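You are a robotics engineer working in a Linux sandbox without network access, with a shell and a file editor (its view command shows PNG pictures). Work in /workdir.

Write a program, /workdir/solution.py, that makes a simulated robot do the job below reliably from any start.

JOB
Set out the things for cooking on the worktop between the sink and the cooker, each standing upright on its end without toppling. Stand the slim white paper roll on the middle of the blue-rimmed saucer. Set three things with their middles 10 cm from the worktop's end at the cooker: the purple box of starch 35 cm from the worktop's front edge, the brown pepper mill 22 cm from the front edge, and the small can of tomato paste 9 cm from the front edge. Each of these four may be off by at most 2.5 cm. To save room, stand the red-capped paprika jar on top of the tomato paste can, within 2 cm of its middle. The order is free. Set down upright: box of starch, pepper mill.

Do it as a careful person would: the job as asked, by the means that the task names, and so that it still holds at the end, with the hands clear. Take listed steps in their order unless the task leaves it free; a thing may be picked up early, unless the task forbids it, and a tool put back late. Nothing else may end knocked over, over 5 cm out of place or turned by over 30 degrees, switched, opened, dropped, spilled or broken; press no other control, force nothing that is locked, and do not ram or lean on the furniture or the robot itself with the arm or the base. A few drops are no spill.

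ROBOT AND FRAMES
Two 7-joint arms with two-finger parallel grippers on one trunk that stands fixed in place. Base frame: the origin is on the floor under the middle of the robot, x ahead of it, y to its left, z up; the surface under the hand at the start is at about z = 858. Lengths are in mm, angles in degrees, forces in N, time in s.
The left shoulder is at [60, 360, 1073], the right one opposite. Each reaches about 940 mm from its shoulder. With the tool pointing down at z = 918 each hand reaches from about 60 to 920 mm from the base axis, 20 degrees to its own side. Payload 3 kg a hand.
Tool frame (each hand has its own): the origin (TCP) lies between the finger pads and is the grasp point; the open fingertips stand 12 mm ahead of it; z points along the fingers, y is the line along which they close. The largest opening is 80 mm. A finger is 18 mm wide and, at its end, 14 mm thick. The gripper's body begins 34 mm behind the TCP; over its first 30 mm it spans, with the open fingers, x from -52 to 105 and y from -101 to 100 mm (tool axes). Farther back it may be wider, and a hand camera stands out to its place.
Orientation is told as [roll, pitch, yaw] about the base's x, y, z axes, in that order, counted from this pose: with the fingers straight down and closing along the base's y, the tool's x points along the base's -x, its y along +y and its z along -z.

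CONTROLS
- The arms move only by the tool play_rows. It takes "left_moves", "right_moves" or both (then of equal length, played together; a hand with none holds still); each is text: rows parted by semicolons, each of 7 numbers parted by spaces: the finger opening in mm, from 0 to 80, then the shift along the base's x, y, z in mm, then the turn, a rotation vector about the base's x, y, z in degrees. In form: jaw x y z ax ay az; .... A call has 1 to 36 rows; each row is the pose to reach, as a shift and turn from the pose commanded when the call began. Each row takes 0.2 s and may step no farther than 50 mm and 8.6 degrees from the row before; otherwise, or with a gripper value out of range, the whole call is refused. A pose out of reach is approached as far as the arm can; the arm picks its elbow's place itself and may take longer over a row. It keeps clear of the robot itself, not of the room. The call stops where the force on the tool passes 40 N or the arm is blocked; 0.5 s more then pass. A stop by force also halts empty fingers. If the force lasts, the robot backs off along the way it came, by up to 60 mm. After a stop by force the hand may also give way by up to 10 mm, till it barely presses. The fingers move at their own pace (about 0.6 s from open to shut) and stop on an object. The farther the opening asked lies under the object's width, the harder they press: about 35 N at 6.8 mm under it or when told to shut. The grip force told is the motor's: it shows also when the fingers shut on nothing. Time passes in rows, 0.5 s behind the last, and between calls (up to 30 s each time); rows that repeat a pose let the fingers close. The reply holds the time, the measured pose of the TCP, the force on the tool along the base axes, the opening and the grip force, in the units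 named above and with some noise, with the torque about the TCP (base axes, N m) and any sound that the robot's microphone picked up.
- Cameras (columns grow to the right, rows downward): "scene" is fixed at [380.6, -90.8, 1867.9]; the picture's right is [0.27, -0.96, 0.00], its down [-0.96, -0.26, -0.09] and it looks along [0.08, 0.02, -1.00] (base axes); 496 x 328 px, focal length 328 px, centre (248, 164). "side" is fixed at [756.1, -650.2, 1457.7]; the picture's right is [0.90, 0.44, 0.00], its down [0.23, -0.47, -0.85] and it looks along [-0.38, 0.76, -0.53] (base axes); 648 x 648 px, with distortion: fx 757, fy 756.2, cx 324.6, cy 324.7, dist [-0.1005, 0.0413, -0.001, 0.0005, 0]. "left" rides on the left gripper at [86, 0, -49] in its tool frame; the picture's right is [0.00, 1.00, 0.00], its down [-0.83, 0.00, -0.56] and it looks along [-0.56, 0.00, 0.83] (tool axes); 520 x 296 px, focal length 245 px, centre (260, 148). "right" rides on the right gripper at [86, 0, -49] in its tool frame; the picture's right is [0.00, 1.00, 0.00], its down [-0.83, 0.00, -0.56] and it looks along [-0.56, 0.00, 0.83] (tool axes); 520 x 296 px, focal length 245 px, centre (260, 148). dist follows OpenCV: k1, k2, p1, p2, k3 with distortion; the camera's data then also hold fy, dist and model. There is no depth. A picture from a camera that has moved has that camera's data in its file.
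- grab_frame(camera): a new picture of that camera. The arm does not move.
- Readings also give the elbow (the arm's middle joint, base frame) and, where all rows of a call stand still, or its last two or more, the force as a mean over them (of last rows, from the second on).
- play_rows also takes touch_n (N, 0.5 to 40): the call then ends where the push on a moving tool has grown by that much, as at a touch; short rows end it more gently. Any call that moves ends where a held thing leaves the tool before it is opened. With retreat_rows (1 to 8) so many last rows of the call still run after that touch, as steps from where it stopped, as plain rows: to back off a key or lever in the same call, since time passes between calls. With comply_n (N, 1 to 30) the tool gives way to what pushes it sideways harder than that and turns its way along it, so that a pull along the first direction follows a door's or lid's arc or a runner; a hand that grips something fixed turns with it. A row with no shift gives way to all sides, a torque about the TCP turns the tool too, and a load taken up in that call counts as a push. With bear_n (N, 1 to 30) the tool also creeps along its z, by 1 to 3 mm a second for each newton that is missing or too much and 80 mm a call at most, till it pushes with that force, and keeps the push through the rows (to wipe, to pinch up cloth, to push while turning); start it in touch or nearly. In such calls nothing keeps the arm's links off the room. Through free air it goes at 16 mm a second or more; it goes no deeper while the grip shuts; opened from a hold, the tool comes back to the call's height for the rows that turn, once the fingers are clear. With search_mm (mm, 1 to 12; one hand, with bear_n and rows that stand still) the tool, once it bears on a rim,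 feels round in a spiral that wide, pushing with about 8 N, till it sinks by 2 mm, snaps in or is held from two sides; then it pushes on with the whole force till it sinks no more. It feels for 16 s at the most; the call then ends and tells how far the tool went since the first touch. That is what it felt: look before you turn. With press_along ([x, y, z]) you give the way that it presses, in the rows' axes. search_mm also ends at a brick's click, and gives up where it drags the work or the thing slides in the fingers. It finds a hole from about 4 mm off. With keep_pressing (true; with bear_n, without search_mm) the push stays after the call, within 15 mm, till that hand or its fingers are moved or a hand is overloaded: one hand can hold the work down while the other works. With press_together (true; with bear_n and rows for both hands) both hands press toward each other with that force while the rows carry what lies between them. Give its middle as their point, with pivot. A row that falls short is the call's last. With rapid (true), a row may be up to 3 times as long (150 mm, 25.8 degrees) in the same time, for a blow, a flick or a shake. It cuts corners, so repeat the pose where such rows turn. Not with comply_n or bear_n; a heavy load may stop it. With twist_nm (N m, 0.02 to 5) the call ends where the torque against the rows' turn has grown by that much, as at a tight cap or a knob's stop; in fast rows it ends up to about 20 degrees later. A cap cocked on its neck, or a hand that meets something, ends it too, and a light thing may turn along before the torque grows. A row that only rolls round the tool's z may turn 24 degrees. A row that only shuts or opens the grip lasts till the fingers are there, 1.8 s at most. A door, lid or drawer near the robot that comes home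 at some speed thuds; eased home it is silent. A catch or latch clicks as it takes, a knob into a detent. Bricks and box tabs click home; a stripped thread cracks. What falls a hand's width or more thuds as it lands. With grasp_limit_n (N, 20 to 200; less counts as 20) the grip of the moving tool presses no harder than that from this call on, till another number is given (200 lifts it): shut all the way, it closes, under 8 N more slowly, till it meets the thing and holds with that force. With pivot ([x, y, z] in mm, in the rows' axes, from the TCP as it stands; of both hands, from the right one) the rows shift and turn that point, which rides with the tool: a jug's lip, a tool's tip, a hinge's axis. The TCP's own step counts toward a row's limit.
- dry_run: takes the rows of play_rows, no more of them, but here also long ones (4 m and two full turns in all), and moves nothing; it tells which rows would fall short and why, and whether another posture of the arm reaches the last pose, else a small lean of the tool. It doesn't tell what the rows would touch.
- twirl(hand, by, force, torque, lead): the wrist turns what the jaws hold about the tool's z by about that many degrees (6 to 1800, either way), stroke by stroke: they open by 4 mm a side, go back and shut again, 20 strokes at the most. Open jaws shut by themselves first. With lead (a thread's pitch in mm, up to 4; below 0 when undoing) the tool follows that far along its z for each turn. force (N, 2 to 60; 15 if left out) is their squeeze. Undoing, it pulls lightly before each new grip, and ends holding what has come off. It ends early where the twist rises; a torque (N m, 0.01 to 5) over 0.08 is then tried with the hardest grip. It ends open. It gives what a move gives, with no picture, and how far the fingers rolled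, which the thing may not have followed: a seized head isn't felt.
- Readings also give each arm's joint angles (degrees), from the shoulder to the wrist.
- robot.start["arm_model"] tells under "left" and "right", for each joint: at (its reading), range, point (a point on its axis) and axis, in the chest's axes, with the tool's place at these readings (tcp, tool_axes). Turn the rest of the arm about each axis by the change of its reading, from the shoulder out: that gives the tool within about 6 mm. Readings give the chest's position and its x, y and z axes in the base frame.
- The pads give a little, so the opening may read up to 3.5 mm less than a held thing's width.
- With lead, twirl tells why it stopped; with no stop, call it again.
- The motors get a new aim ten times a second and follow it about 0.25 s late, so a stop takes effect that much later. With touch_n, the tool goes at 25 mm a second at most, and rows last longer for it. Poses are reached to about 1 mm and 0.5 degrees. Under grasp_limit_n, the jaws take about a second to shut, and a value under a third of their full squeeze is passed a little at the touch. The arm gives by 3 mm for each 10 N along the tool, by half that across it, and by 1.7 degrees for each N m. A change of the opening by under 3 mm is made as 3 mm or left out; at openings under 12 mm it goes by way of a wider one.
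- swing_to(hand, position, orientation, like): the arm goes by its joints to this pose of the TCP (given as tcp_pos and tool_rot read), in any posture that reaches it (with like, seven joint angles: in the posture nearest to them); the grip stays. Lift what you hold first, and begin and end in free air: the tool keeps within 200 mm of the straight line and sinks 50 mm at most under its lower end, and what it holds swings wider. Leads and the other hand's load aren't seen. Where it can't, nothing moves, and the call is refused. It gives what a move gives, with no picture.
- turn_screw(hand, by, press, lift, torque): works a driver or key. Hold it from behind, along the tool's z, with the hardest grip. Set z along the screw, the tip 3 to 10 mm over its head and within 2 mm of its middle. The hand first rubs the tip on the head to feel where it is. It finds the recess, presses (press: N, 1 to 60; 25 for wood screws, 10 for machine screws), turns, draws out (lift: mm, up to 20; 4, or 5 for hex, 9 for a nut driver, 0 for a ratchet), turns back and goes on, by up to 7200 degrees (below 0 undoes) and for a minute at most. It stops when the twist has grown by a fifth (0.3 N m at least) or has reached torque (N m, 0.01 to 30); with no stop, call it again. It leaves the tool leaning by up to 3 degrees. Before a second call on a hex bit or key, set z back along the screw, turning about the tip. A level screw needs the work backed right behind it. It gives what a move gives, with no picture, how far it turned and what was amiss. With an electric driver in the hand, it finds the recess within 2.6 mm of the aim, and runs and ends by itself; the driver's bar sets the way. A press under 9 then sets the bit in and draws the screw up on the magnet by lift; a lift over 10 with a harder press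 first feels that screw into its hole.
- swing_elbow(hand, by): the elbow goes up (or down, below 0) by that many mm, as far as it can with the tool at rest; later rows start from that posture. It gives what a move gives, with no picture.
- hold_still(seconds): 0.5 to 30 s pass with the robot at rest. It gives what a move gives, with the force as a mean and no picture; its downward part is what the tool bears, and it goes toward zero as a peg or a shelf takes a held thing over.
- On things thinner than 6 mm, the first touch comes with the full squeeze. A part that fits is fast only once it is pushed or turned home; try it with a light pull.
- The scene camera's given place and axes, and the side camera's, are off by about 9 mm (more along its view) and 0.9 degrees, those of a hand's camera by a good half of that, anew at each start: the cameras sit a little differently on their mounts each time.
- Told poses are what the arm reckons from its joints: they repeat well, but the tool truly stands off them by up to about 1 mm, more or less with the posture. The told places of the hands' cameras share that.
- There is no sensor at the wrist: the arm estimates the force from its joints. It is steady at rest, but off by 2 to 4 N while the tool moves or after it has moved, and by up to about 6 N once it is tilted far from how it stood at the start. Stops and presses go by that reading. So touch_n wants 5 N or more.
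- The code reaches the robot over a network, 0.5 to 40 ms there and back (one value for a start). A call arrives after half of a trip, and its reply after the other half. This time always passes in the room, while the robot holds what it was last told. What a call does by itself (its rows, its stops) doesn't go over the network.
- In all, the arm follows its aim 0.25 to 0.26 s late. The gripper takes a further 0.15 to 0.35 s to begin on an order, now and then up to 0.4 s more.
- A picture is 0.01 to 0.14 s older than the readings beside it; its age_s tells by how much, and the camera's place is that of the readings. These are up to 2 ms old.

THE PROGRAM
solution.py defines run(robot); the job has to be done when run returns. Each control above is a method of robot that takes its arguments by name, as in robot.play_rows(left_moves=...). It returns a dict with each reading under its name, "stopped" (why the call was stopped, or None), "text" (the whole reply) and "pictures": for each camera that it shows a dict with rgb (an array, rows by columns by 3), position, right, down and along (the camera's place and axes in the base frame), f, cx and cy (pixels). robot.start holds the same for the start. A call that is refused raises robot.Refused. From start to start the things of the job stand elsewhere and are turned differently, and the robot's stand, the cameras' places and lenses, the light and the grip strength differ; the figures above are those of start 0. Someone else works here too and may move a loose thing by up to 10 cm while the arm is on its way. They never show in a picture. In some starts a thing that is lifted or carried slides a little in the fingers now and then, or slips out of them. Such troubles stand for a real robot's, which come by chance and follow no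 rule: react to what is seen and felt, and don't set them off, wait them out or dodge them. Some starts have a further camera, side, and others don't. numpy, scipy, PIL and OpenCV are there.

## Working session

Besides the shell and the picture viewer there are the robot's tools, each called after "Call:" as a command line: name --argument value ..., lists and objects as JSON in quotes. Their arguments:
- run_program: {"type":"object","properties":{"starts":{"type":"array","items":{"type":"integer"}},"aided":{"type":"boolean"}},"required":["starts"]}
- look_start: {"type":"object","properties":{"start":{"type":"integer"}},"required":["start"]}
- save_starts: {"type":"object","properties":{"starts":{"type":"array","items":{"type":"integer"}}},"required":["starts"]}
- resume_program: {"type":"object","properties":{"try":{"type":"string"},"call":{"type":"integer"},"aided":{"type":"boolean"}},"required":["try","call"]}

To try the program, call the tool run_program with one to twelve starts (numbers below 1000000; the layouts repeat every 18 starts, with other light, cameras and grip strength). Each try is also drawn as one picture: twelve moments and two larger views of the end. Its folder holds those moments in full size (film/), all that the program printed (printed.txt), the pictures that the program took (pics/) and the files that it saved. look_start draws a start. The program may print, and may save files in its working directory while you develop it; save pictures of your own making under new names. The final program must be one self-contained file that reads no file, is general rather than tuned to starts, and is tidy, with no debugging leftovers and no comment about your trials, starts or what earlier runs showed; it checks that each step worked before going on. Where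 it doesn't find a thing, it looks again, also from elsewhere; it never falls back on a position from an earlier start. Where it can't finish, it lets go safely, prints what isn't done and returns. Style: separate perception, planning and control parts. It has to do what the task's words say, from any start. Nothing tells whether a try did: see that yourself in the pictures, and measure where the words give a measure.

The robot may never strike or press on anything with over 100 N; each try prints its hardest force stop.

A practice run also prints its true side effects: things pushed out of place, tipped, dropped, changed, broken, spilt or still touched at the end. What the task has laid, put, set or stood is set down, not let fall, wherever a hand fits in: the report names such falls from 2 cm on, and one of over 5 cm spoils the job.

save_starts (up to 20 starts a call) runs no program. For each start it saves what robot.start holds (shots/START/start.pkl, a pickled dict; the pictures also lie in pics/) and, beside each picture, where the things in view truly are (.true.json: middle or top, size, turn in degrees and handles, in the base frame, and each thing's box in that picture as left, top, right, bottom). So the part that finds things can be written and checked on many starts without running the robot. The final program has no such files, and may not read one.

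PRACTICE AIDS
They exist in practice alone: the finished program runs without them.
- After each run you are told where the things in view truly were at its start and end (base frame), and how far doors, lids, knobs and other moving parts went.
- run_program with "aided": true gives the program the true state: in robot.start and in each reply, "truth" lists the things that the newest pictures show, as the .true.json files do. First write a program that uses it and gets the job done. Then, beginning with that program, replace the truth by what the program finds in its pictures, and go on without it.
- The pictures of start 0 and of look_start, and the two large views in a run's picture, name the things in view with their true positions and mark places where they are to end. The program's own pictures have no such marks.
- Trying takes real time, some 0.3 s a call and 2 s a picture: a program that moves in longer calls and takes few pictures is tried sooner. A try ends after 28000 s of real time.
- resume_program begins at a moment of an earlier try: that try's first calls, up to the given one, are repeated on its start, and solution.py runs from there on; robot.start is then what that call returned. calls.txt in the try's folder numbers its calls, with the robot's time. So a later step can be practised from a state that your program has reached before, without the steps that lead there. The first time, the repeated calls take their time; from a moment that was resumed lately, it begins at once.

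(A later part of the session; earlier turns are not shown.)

```bash
cd /workdir; cat src/f_plan.py
```

```text
# ======================================================================================
# Planning
# ======================================================================================

TITLES = {"roll": "paper roll", "box": "box of starch", "mill": "pepper mill",
          "can": "tomato paste can", "jar": "paprika jar", "saucer": "saucer"}
# From the worktop's front edge and from its end at the cooker.
GOAL_SPOTS = {"box": (350, 100), "mill": (220, 100), "can": (90, 100)}
TOLERANCES = {"roll": 15, "box": 16, "mill": 16, "can": 16, "jar": 12}

# The kitchen's fittings, as lower and upper corners in the worktop's frame.
FITTINGS = np.array([
    [(280, -20, 585), (700, 1400, 1500)],  # wall cupboard
    [(245, -20, 620), (300, 1400, 900)],  # its handles
    [(80, -700, 780), (700, 0, 1500)],  # cooker hood
    [(505, -700, 0), (700, 1400, 600)],  # wall and the utensils on it
    [(440, 520, 0), (700, 1400, 600)],  # colander and chopping board
    [(340, 680, 0), (700, 1400, 300)],  # mixer tap
    [(0, 900, 0), (700, 1400, 350)],  # drinking water tap
    [(-20, -700, -50), (600, -25, 28)],  # pan grate
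    [(200, -700, 0), (600, -200, 300)],  # kettle
], float)
SINK = (270, 780), 240  # middle and radius

# Stances of the right hand in the worktop's frame; the left hand's are their mirror images.
REST = (50, -120, 420, 50, 12)
LOOKOUTS = [(120, 120, 330, 0, -18), (170, 150, 330, 95, 0), (50, 280, 400, 0, 12),
            (140, 330, 350, -45, -5)]
MIRROR_AT = 300

ENOUGH_ROOM, LEAST_ROOM = 35.0, 5.0
CARRY_HEIGHT = 25.0
BLOCKED = 1000.0


def own_stance(worktop, hand, stance):
    x, y, z, yaw, lean = stance
    if hand == "left":
        y, yaw = 2 * MIRROR_AT - y, -yaw
    return np.r_[worktop((x, y, z)), yaw + heading_of(worktop.R[:, 0]), lean]


def goal_of(name, worktop, things):
    """Where the thing's foot belongs."""
    if name in GOAL_SPOTS:
        return worktop((*GOAL_SPOTS[name], 0))
    support, height = Scene.SUPPORTS[name]
    return things[support].p + height * UP


def unfinished(scene):
    """The things that do not yet stand as the job asks."""
    names = []
    for name, tolerance in TOLERANCES.items():
        support = Scene.SUPPORTS.get(name, (name,))[0]
        if name in scene.things and support in scene.things and support not in names:
            off = scene.things[name].p - goal_of(name, scene.worktop, scene.things)
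            if tilt_of(scene.things[name]) < 5 and norm(off[:2]) < tolerance and abs(off[2]) < 8:
                continue
        names.append(name)
    return names


def crowding(room):
    """The cost of having so little room."""
    return (np.maximum(ENOUGH_ROOM - room, 0) / 9) ** 2 + 40 * np.maximum(LEAST_ROOM - room, 0)


class Space:
    """The room that one arm has among the fittings, the resting arm and the given things."""

    def __init__(self, scene, arms, hand, things):
        self.worktop, self.arm, self.things = scene.worktop, arms[hand], things
        self.cloth = cKDTree(scene.cloth) if len(scene.cloth) else None
        idle = HANDS[1 - HANDS.index(hand)]
        rest = tool_pose(own_stance(scene.worktop, idle, REST))
        balls = np.vstack([placed(hand_balls(OPEN), rest.p, rest.R),
                           arms[idle].balls(rest.p, rest.R)[:3]])
        centres = scene.worktop.local(balls[:, :3])
        self.boxes = [*FITTINGS, ((centres - balls[:, 3:]).min(0), (centres + balls[:, 3:]).max(0))]

    def _distances(self, balls):
        """From each row of balls to the nearest obstacle other than the worktop."""
        flat = balls.reshape(-1, 4)
        points, radii = self.worktop.local(flat[:, :3]), flat[:, 3]
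        lows, highs = points.T - radii - ENOUGH_ROOM, points.T + radii + ENOUGH_ROOM
        room = np.full(len(flat), ENOUGH_ROOM)

        def near(low, high):
            index = np.flatnonzero((lows[2] < high[2]) & (highs[2] > low[2]))
            for k in (0, 1):
                index = index[(lows[k, index] < high[k]) & (highs[k, index] > low[k])]
            return index

        def note(index, distances):
            room[index] = np.minimum(room[index], distances - radii[index])

        for low, high in self.boxes:
            index = near(low, high)
            note(index, norm(points[index] - np.clip(points[index], low, high)))
        for name, pose in self.things.items():
            ends = self.worktop.local(pose([0 * UP, SHAPES[name].height * UP]))
            index = near(ends.min(0) - SHAPES[name].radius, ends.max(0) + SHAPES[name].radius)
            note(index, SHAPES[name].distance(pose.local(flat[index, :3])))
        if self.cloth is not None:  # soft: better avoided, but never in the way
            spots = self.worktop.local(self.cloth.data)
            index = near(spots.min(0) - 25, spots.max(0) + 25)
            note(index, np.maximum(self.cloth.query(flat[index, :3])[0] - 25, radii[index] + 15))
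        return room.reshape(balls.shape[:-1]).min(-1)

    def _heights(self, balls):
        return (balls[..., 2] - balls[..., 3]).min(-1) - self.worktop.p[2]

    def room(self, stances, opening, load=None):
        """The least clearance at each stance; `load` is balls in the tool's frame."""
        places, axes = stances[:, :3], tool_axes(stances)
        balls = np.concatenate([placed(hand_balls(opening), places, axes),
                                self.arm.balls(places, axes)], 1)
        limits = [self._distances(balls), 2 * self._heights(balls),
                  LEAST_ROOM + 3 * self.arm.spare_reach(places, axes)]
        if load is not None:
            balls = placed(load, places, axes)
            limits += [self._distances(balls), 3 * self._heights(balls) + 15]
        return np.min(limits, 0)

    def room_for(self, name, pose):
        """The clearance round a thing that stands there."""
        return self._distances(placed(SHAPES[name].balls, pose.p, pose.R))


def path_between(start, end, step=8.0):
    count = int(max(norm(end[:3] - start[:3]), 4 * norm(end[3:] - start[3:])) / step) + 2
    return np.linspace(start, end, count)


class Route:
    """The best way between two stances, searched on a lattice of places.

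    `toll(stances)` is the cost per mm at each stance; the tool turns evenly on the way.
    """

    STEP = 20.0

    def __init__(self, worktop, start, end, heights, toll):
        self.toll = toll
        ends = worktop.local([start[:3], end[:3]])
        lows = np.minimum(ends.min(0)[:2], (40, 40))
        highs = np.maximum(ends.max(0)[:2] + 40, (420, 520))
        xs, ys = [np.arange(low, high, self.STEP) for low, high in zip(lows, highs)]
        places = np.vstack([worktop(grid(xs, ys, heights)), start[:3], end[:3]])
        done, left = norm(places - start[:3]), norm(places - end[:3])
        shares = done / np.maximum(done + left, 1e-6)
        shares[-1] = 1
        stances = np.column_stack([places, start[3:] + shares[:, None] * (end[3:] - start[3:])])
        tolls = toll(stances)

        nodes = np.arange(len(places) - 2).reshape(len(xs), len(ys), len(heights))
        pairs = []
        for offset in [o for o in itertools.product((-1, 0, 1), repeat=3) if o > (0, 0, 0)]:
            here = tuple(slice(max(-k, 0), n - max(k, 0)) for k, n in zip(offset, nodes.shape))
            there = tuple(slice(max(k, 0), n - max(-k, 0)) for k, n in zip(offset, nodes.shape))
            pairs.append(np.stack([nodes[here].ravel(), nodes[there].ravel()]))
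        for node, distances in ((nodes.size, done), (nodes.size + 1, left)):
            pairs.append(np.stack([np.full(6, node), np.argsort(distances[:-2])[:6]]))
        a, b = np.hstack(pairs)
        costs = (norm(places[a] - places[b]) + 1e-3) * (tolls[a] + tolls[b]) / 2
        graph = sparse.csr_matrix((costs, (a, b)), shape=(len(places),) * 2)
        totals, previous = csgraph.dijkstra(graph, False, nodes.size, return_predecessors=True)
        chain = [nodes.size + 1]
        while chain[-1] != nodes.size:
            chain.append(previous[chain[-1]])
        self.stances, self.cost = stances[chain[::-1]], totals[-1]

    def _price(self, start, end):
        return self.toll(path_between(start, end)).mean() * (norm(end[:3] - start[:3]) + 3)

    def corners(self):
        """The way with its needless corners cut."""
        stances = self.stances
        totals = np.cumsum([0] + [self._price(a, b) for a, b in zip(stances, stances[1:])])
        kept = [0]
        while kept[-1] < len(stances) - 1:
            i = kept[-1]
            kept.append(next(j for j in range(len(stances) - 1, i, -1) if j == i + 1 or
                             self._price(stances[i], stances[j]) <= totals[j] - totals[i]))
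        return stances[kept]


def dense(corners):
    return np.vstack([path_between(a, b) for a, b in zip(corners, corners[1:])])


def stance_for(grip, foot, yaws):
    """The stances, one per yaw, in which a thing held with `grip` stands upright on `foot`."""
    lean = np.degrees(np.arctan2(-grip.R[0, 2], -grip.R[2, 2]))
    stances = grid([0], [0], [0], yaws, [lean])
    stances[:, :3] = foot - tool_axes(stances) @ grip.p
    return stances


@dataclass
class Move:
    """Take a thing at the stance `pick` and stand it on `foot` with the tool at `yaw`."""

    name: str
    hand: str
    pick: np.ndarray
    grip: Pose
    foot: np.ndarray
    yaw: float
    cost: float
    final: bool = True

    @property
    def place(self):
        return stance_for(self.grip, self.foot, [self.yaw])[0]


class Planner:
    """Chooses the order, the hand, the grasp and the way."""

    # The gripper's face and the camera, which must stay off the thing that is grasped.
    PALM = np.vstack([grid(range(-30, 31, 6), (-20, 0, 20), [-34]), [(85, 0, -34), (105, 0, -34)]])

    def __init__(self, scene, arms):
        self.scene, self.arms = scene, arms

    def space(self, hand, things):
        return Space(self.scene, self.arms, hand, things)

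    # ---- grasps

    def _grasps(self, name, pose, hand):
        """Groups of grasps that hold the thing alike: (cost, stances)."""
        shape, (low, high) = SHAPES[name], YAW_RANGES[hand]
        upright = tilt_of(pose) < 25
        if shape.round and upright:
            yaw_groups = [np.arange(low, high + 1, 15.0)]
        else:
            across = pose.R[:, 1] if not shape.round else unit(np.cross(UP, pose.R[:, 2]))
            yaws = heading_of(across) - 90 + np.arange(-360, 541, 180) if abs(across[2]) < 0.3 else []
            yaw_groups = [[yaw] for yaw in yaws if low <= yaw <= high]
        if upright:
            depths, leans = np.arange(shape.grip_depth, 13, -2), (0, 8, 16, 24, 34)
        else:
            depths, leans = (shape.height / 2, shape.height / 3, 24, 16), range(-45, 46, 15)
        for yaws, lean in itertools.product(yaw_groups, leans):
            for depth in depths:
                stances = grid(*pose((0, 0, shape.height - depth))[:, None], yaws, [lean])
                if shape.distance(pose.local(tool_pose(stances[0])(self.PALM))).min() > 4:
                    lever = 0 if upright else shape.height / 2 - depth
                    yield (lean / 14) ** 2 * upright + (lever / 30) ** 2, stances
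                    break

    def hover(self, name, pose, stances):
        """The stances raised till the fingertips are well above the thing."""
        top = pose(SHAPES[name].corners)[:, 2].max()
        return raised(stances, top + 32 - np.atleast_2d(stances)[0, 2])

    def _stance_costs(self, space, name, pose, stances):
        hover = self.hover(name, pose, stances)
        room = np.minimum(space.room(stances, OPEN), space.room(hover, OPEN))
        facing = heading_of(stances[:, :3] - space.arm.shoulder) / 2
        costs = crowding(room) + ((stances[:, 3] - facing) / 75) ** 2
        return np.where(room < LEAST_ROOM, BLOCKED, costs)

    def options(self, name, things, foot, hands=HANDS):
        """Ways to take the thing and stand it on `foot`, the cheapest first."""
        pose, moves = things[name], []
        others = {n: p for n, p in things.items() if n != name}
        for hand in hands:
            space = self.space(hand, others)
            yaws = np.arange(YAW_RANGES[hand][0], YAW_RANGES[hand][1] + 1, 15.0)
            for cost, picks in self._grasps(name, pose, hand):
                pick_costs = self._stance_costs(space, name, pose, picks)
                if pick_costs.min() >= BLOCKED:
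                    continue
                places = stance_for(tool_pose(picks[0]).inverse() @ pose, foot, yaws)
                if abs(places[0, 4]) > 95:
                    continue
                costs = (cost + pick_costs[:, None] + ((picks[:, 3:4] - yaws) / 90) ** 2
                         + self._stance_costs(space, name, Pose(foot), places))
                i, j = np.unravel_index(np.argmin(costs), costs.shape)
                grip = tool_pose(picks[i]).inverse() @ pose
                move = Move(name, hand, picks[i], grip, foot, yaws[j], costs[i, j])
                move.cost += self.foot_cost(move, others)
                if move.cost < BLOCKED:
                    moves.append(move)
        return sorted(moves, key=lambda move: move.cost)

    def _support(self, name, foot):
        on_worktop = foot[2] < self.scene.worktop.p[2] + 5
        return None if on_worktop else Scene.SUPPORTS.get(name, (None,))[0]

    def foot_cost(self, move, others):
        """The cost of the room that the thing has at its new place."""
        around = {n: p for n, p in others.items() if n != self._support(move.name, move.foot)}
        room = self.space(move.hand, around).room_for(move.name, tool_pose(move.place) @ move.grip)
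        return BLOCKED if room < LEAST_ROOM else crowding(room)

    def lift(self, name, foot):
        """How far a thing must rise from that foot to be carried."""
        return CARRY_HEIGHT + (10 if self._support(name, foot) == "saucer" else 0)

    # ---- ways

    def carry_route(self, move, start, others):
        """The way for a held thing to just over its new place: low, and wide of the others."""
        shape, space = SHAPES[move.name], self.space(move.hand, others)
        load = placed(shape.balls, move.grip.p, move.grip.R)
        end = raised(move.place, self.lift(move.name, move.foot))

        def room(stances):
            return space.room(stances, shape.grip_width, load)

        def toll(stances):
            feet = placed(load, stances[:, :3], tool_axes(stances))
            heights = (feet[..., 2] - feet[..., 3]).min(-1) - space.worktop.p[2]
            return 1 + np.abs(heights - CARRY_HEIGHT) / 12 + crowding(room(stances))

        hang = move.place[2] - move.foot[2]
        heights = hang + CARRY_HEIGHT + np.array([0, 22, 45, 70, 100, 135, 185, 230])
        if abs(start[4] - end[4]) > 45:
            heights = np.r_[np.arange(start[2] - space.worktop.p[2], heights[0] - 10, 25), heights]
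        route = Route(space.worktop, start, end, heights, toll)
        route.room = room
        return route

    def free_route(self, hand, start, end):
        """The way for an empty hand: above the things, as far as the arm and the cupboard allow."""
        space = self.space(hand, self.scene.things)

        def toll(stances):
            lack = np.maximum(space.worktop.p[2] + 270 - stances[:, 2], 0)
            return 1 + lack / 20 + crowding(space.room(stances, OPEN))

        route = Route(space.worktop, start, end, np.arange(60, 421, 30), toll)
        route.room = lambda stances: space.room(stances, OPEN)
        return route

    @staticmethod
    def checked(route):
        """The route's corners, or None if it is tighter anywhere than is safe."""
        corners = route.corners()
        room = route.room(dense(corners))
        return corners if room.min() >= min(LEAST_ROOM, room[0] - 1) else None

    def _routed(self, options, things):
        """The best of the first few options with the cost of its way added, or None."""
        best = None
        for move in options[:4]:
            if best and best.cost < move.cost + 1.5:
                break
            others = {n: p for n, p in things.items() if n != move.name}
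            start = raised(move.pick, self.lift(move.name, things[move.name].p))
            route = self.carry_route(move, start, others)
            move = replace(move, cost=move.cost + (route.cost - norm(move.place[:3] - start[:3])) / 150)
            if (best is None or move.cost < best.cost) and self.checked(route) is not None:
                best = move
        return best

    # ---- order

    def next_move(self, names, avoid=()):
        """The first move of the best order for the named things, or one that makes room.

        `avoid` holds pairs of a thing and a hand that have not worked.
        """
        steps = {}

        def step(name, done):
            """[cost, options, best move once routed] for a thing after those in `done`."""
            if (name, done) not in steps:
                things = dict(self.scene.things)
                for other in sorted(done):
                    things[other] = Pose(goal_of(other, self.scene.worktop, things),
                                         np.eye(3) if other != "box" else self.scene.worktop.R)
                hands = [hand for hand in HANDS if (name, hand) not in avoid] or HANDS
                options = self.options(name, things, goal_of(name, self.scene.worktop, things), hands)
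                steps[name, done] = Step(things, options, options[0].cost if options else BLOCKED)
            return steps[name, done]

        def price(order):
            # A blocked step weighs less the later it comes, and so does the stack's delicacy.
            costs = [step(name, frozenset(order[:k])).cost for k, name in enumerate(order)]
            return (sum(c * (len(order) - k if c >= BLOCKED else 1) for k, c in enumerate(costs))
                    - (0.7 * order.index("jar") if "jar" in order else 0))

        orders = [order for order in itertools.permutations(names)
                  if not {"can", "jar"} <= set(order) or order.index("can") < order.index("jar")]
        while True:
            order = min(orders, key=price)
            chain = [step(name, frozenset(order[:k])) for k, name in enumerate(order)]
            unrouted = next((s for s in chain if s.options), None)
            if unrouted is None:
                return chain[0].move or self._make_room(order[0], names)
            unrouted.move, unrouted.options = self._routed(unrouted.options, unrouted.things), []
            unrouted.cost = unrouted.move.cost if unrouted.move else BLOCKED

    def _make_room(self, stuck, names):
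        """Park what stands on the stuck thing's goal, else the thing itself or a neighbour."""
        things = self.scene.things
        goal, at = goal_of(stuck, self.scene.worktop, things), middle_of(stuck, things[stuck])
        support = self._support(stuck, goal)

        def distance(name, point):
            return SHAPES[name].distance(things[name].local(point))

        loose = [n for n in TOLERANCES if n in things and n not in (stuck, support)]
        blockers = [n for n in loose if distance(n, goal + 20 * UP) < SHAPES[stuck].radius + 12]
        neighbours = sorted((n for n in loose if distance(n, at) < 130), key=lambda n: distance(n, at))
        for name in dict.fromkeys(blockers + [stuck] + neighbours):
            for foot in self._parking_spots(name, names):
                move = self._routed(self.options(name, things, foot), things)
                if move:
                    return replace(move, final=False)
        return None

    def _parking_spots(self, name, names):
        """A few free spots of the worktop, off the goals and near its middle."""
        scene = self.scene
        local = grid(np.arange(70, 361, 20), np.arange(70, 481, 20), [0])
        spots = scene.worktop(local)
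        gaps = [norm(local[:, :2] - SINK[0]) - SINK[1]]
        gaps += [norm(local[:, :2] - GOAL_SPOTS[n]) - 45 for n in names if n in GOAL_SPOTS]
        gaps += [SHAPES[n].distance(p.local(spots + 10 * UP)) for n, p in scene.others(name).items()]
        gaps += [norm(spots - spot) - 20 for spot in scene.cloth]
        gaps = np.min(gaps, 0) - SHAPES[name].radius
        away = norm((spots - middle_of(name, scene.things[name]))[:, :2])
        merit = np.minimum(gaps, 70) - 0.1 * norm(local[:, :2] - (180, 260))
        merit[(gaps < 20) | (away < 90)] = -np.inf
        for _ in range(4):
            best = np.argmax(merit)
            if np.isfinite(merit[best]):
                yield spots[best]
                merit[norm(spots - spots[best]) < 70] = -np.inf


@dataclass
class Step:
    """One thing's turn in an order: the layout then, and what is known of its cost."""

    things: dict
    options: list
    cost: float
    move: Move = None
```

```bash
cd /workdir; cat dev/lib.py dev/common.py; cat dev/t3.py; cat dev/t5.py; cat solution.py; cat dev/mlog.py
```

```text
from common import *
exec(''.join(open(f).read() for f in sorted(glob.glob('/workdir/src/[a-z]_*.py'))))
def toolpose(st,h): return Pose(st[h+'_tcp_pos'],Rotation.from_euler('xyz',st[h+'_tool_rot'],degrees=True).as_matrix()@FINGERS_DOWN)
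def mkviews(L,V,o,mounts):
    arms={h:Arm(L[0]['arm_model'][h],Pose(L[0]['chest position'])) for h in HANDS}
    out=[]
    for c,p,st in V:
        B=[]
        for h in HANDS:
            t=toolpose(st,h)
            if h==c: B.append(placed(finger_balls(st[h+'_opening']),t.p,t.R))
            else: B+= [placed(hand_balls(st[h+'_opening']),t.p,t.R),arms[h].balls(t.p,t.R,np.array(st[h+'_elbow']))]
        out.append(View(p,mounts[c],np.vstack(B),grid(np.arange(30,480,10),np.arange(20,520,10),[868])+o))
    return out
PAL=dict(worktop=(100,110,120),white=(255,255,255),cream=(150,230,230),dark=(30,30,30),purple=(200,60,140),blue=(255,120,0),red=(0,0,255),paprika=(0,110,255),**{'pale red':(150,150,255),'pink':(255,150,255)},brown=(20,80,120),maroon=(90,20,130))
def classimg(v):
    im=sum(v.colours[c][...,None]*np.array(PAL[c]) for c in COLOURS)+(1-sum(v.colours.values()))[...,None]*np.array((0,160,0))
    im[np.isfinite(v.robot_depth)]*=0.5
    return im.astype(np.uint8)
def overlay(v,things,k=1,col=(0,255,0)):
    im=cv2.resize(np.clip(v.rgb[:,:,::-1]-4,0,255).astype(np.uint8),None,fx=k,fy=k,interpolation=cv2.INTER_CUBIC)
    for n,P in things.items():
        dm=v.depth_map({a:b for a,b in things.items() if a!=n})
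        e=match_edges(v,dm,SHAPES[n],P,2)
        for q,m,w in zip(v.project(P(e.points))[0],e.pixels,e.weights/np.maximum(e.lengths,1e-6)):
            cv2.circle(im,tuple(np.round((q+.5)*k-.5).astype(int)),0 if k<3 else 1,col if w>.4 else (0,0,255),-1)
    return im
def tile(ims,n):
    ims=list(ims)+[0*ims[0]]*(-len(ims)%n)
    return np.vstack([np.hstack(ims[i:i+n]) for i in range(0,len(ims),n)])
import pickle,json,glob,os
import numpy as np,cv2
def load(s):
    d=pickle.load(open(f'/workdir/shots/{s}/start.pkl','rb'))
    T={}
    for f in glob.glob(f'/workdir/shots/{s}/pics/*.true.json'):
        for t in json.load(open(f))['things']: T[t['name']]=t
    w=T['sink worktop']['top']
    return d,T,np.array([w[0]-210,w[1]-250,0.])
def ray(p,u,v):
    x=np.array([[[u,v]]],float)
    K=np.array([[p['f'],0,p['cx']],[0,p.get('fy',p['f']),p['cy']],[0,0,1]])
    n=cv2.undistortPoints(x,K,np.array(p.get('dist',np.zeros(5)),float))[0,0]
    d=n[0]*np.array(p['right'])+n[1]*np.array(p['down'])+np.array(p['along'])
    return np.array(p['position']),d/np.linalg.norm(d)
def proj(p,X):
    X=np.atleast_2d(X)-p['position']
    R=np.array([p['right'],p['down'],p['along']])
    K=np.array([[p['f'],0,p['cx']],[0,p.get('fy',p['f']),p['cy']],[0,0,1]])
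    return cv2.projectPoints(X@R.T,np.zeros(3),np.zeros(3),K,np.array(p.get('dist',np.zeros(5)),float))[0][:,0]
def tri(obs):
    A=np.zeros((3,3));b=np.zeros(3)
    for o,d in obs:
        P=np.eye(3)-np.outer(d,d);A+=P;b+=P@o
    X=np.linalg.solve(A,b)
    return X,[round(float(np.linalg.norm(np.cross(X-o,d))),1) for o,d in obs]
NAMES={'roll':'paper towel roll','saucer':'saucer','box':'box of starch','mill':'pepper mill','can':'tin','jar':'spice jar'}
def loadrun(d):
    L=pickle.load(open(d+'/log.pkl','rb')); T={}; views=[]; last=L[0]
    for r in L:
        for t in r.get('truth',[]): T.setdefault(t['name'],t)
        if 'clock' in r: last=r
        for c,p in r['pictures'].items():
            if c in('left','right'): views.append((c,p,last))
    w=T['sink worktop']['top']
    return L,views,T,np.array([w[0]-210,w[1]-250,0.])
from lib import *
import time,sys
np.set_printoptions(precision=1,suppress=True,linewidth=200)
for s in [18,20,24,28,31,33]:
    L,V,T,o=loadrun(f'../runs/003_start{s}')
    mounts={h:Mount() for h in HANDS}
    t0=time.time()
    vs=mkviews(L,V[2:],np.array([340,-270,0.]),mounts)
    w=find_worktop(vs[:2],Pose((340,-270,860)),180)
    print('==',s,'worktop',w and (w.p-o,heading_of(w.R[:,0]).round(1)),round(time.time()-t0,1))
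    vs=mkviews(L,V[2:],w.p*[1,1,0],mounts)
    sc=Scene(w);t0=time.time()
    for n in SHAPES:
        g=sc.sight(n,vs[2:]); sc.things[n]=g.pose
        print(' ',n,g.pose.p[:2]-T[NAMES[n]]['centre'][:2],round(g.quality,2),round(g.shown,1),int(tilt_of(g.pose)),end=';')
    print(round(time.time()-t0,1));t0=time.time()
    for r in (12,5,3): sc.things=calibrate(vs,sc.things,r)
    z=sc.things['box'].p[2]
    print('  cal',mounts['left'].offset,mounts['right'].offset,round(z,1),round(time.time()-t0,1))
    w.p[2]=z
    w2=find_worktop([vs[4],vs[8]],w,25)
    print('  fine',w2 and (w2.p-o,heading_of(w2.R[:,0]).round(1)),[tuple((P.p[:2]-T[NAMES[n]]['centre'][:2]).round(1).tolist()) for n,P in sc.things.items()])
    pickle.dump(({h:m.offset for h,m in mounts.items()},{n:(P.p,P.R) for n,P in sc.things.items()}),open(f'cal{s}.pkl','wb'))
    if s==int(sys.argv[1]): cv2.imwrite('m1.png',tile([overlay(vs[k],sc.things,2) for k in (5,6,9,11)],2))
from lib import *
import time,sys
np.set_printoptions(precision=0,suppress=True,linewidth=200)
def setup(s):
    d,T,o=load(s)
    sc=Scene(Pose(o+[0,0,868]));sc.things={n:Pose([*T[NAMES[n]]['centre'][:2],868],turn([0,0,T[NAMES[n]]['yaw']])) for n in SHAPES}
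    sc.cloth=sc.worktop(grid(np.arange(340,510,15),np.arange(385,560,15),[15]))
    arms={h:Arm(d['arm_model'][h],Pose(d['chest position'])) for h in HANDS}
    return sc,Planner(sc,arms)
def simulate(sc,pl):
    out=[];t0=time.time()
    for k in range(12):
        names=unfinished(sc)
        if not names: break
        m=pl.next_move(names)
        if m is None: out.append('STUCK '+str(names));break
        r=pl.carry_route(m,raised(m.pick,pl.lift(m.name,sc.things[m.name].p)),sc.others(m.name));c=pl.checked(r)
        f=pl.checked(pl.free_route(m.hand,own_stance(sc.worktop,m.hand,REST),pl.hover(m.name,sc.things[m.name],m.pick)))
        out.append(f"{m.name}{'' if m.final else '(park)'} {m.hand[0]} y{m.pick[3]:.0f}>{m.yaw:.0f} l{m.pick[4]:.0f}{'' if abs(m.place[4]-m.pick[4])<1 else '>%.0f'%m.place[4]} c{m.cost:.0f} h{(c[:,2].max()-m.place[2]+m.foot[2]-868):.0f} r{r.room(dense(c)).min():.0f}{' NOFREE' if f is None else ''}")
        P=tool_pose(m.place)@m.grip
        sc.things[m.name]=Pose(P.p,turn(heading_of(P.R[:,0])*UP))
    return ' | '.join(out)+f' {time.time()-t0:.0f}s'
if __name__=='__main__':
  for s in map(int,sys.argv[1:]): print(s,simulate(*setup(s)),flush=True)
import pickle, time
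import numpy as np
from scipy.spatial.transform import Rotation as Rot
R0=np.diag([-1.,1,-1])
def rot(r): return Rot.from_euler('xyz',r,degrees=True).as_matrix()@R0
class M:
    def __init__(s,robot): s.r=robot; s.last=robot.start; s.log=[]
    def rows(s,tg,step=40,jaw=80,n=None):
        d={}
        for h,(p,r) in tg.items():
            d[h]=(np.array(p)-s.last[h+'_tcp_pos'],Rot.from_matrix(rot(r)@rot(s.last[h+'_tool_rot']).T).as_rotvec(degrees=True))
        n=n or int(max(max(np.linalg.norm(a)/step,np.linalg.norm(b)/7.5) for a,b in d.values()))+1
        return {h+'_moves':'; '.join(' '.join('%.2f'%v for v in [jaw,*(a*k/n),*(b*k/n)]) for k in range(1,n+1)) for h,(a,b) in d.items()}
    def go(s,tg,step=40,jaw=80,n=None,**kw):
        t=time.time()
        s.last=s.r.play_rows(**s.rows(tg,step,jaw,n),**kw); s.log.append(s.last)
        print('go',tg,round(time.time()-t,1),list(s.last['pictures']),s.last['stopped']); return s.last
    def grab(s,c):
        t=time.time()
        r=s.r.grab_frame(camera=c); s.log.append(r); print('grab',c,round(time.time()-t,1),list(r)); return r
    def save(s): pickle.dump([s.r.start]+s.log,open('log.pkl','wb'))
def run(robot):
    m=M(robot)
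    s=robot.start
    w=[t for t in s['truth'] if t['name']=='sink worktop'][0]['top']
    o=np.array([w[0]-210,w[1]-250,0])
    def P(h,u,v,z,p,y):
        if h=='left': v,y=600-v,-y
        return (o+[u,v,z],[0,p,y])
    def look(tg,cams):
        m.go(tg,step=45); m.r.hold_still(seconds=0.5); m.go(tg,n=1)
        for c in cams: m.grab(c)
    m.go({'left':([330,330,s['left_tcp_pos'][2]],[0,0,0]),'right':([330,-270,s['right_tcp_pos'][2]],[0,0,0])})
    look({'left':([330,330,1270],[0,15,0]),'right':([330,-270,1270],[0,15,0])},['left','right'])
    rest={h:P(h,50,-120,1290,-12,50) for h in ('left','right')}
    look(rest,['left','right'])
    for h in ('right','left'):
        for q in [(150,120,1200,20,0),(170,150,1200,0,95),(50,280,1270,-12,0),(140,330,1220,5,-55)]:
            look({h:P(h,*q)},[h])
        m.go({h:rest[h]})
    m.save()
import sys,glob,cv2,numpy as np
out=sys.argv[1]; n=int(sys.argv[2]); fs=sys.argv[3:]
ims=[]
for f in fs:
    im=cv2.imread(f); cv2.putText(im,f.split('/')[-1][:-4],(5,14),0,0.45,(0,255,255),1); ims.append(im)
H=max(i.shape[0] for i in ims);W=max(i.shape[1] for i in ims);r=(len(ims)+n-1)//n
M=np.zeros((H*r,W*n,3),np.uint8)
for k,i in enumerate(ims): M[k//n*H:k//n*H+i.shape[0],k%n*W:k%n*W+i.shape[1]]=i
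cv2.imwrite(out,M)
```

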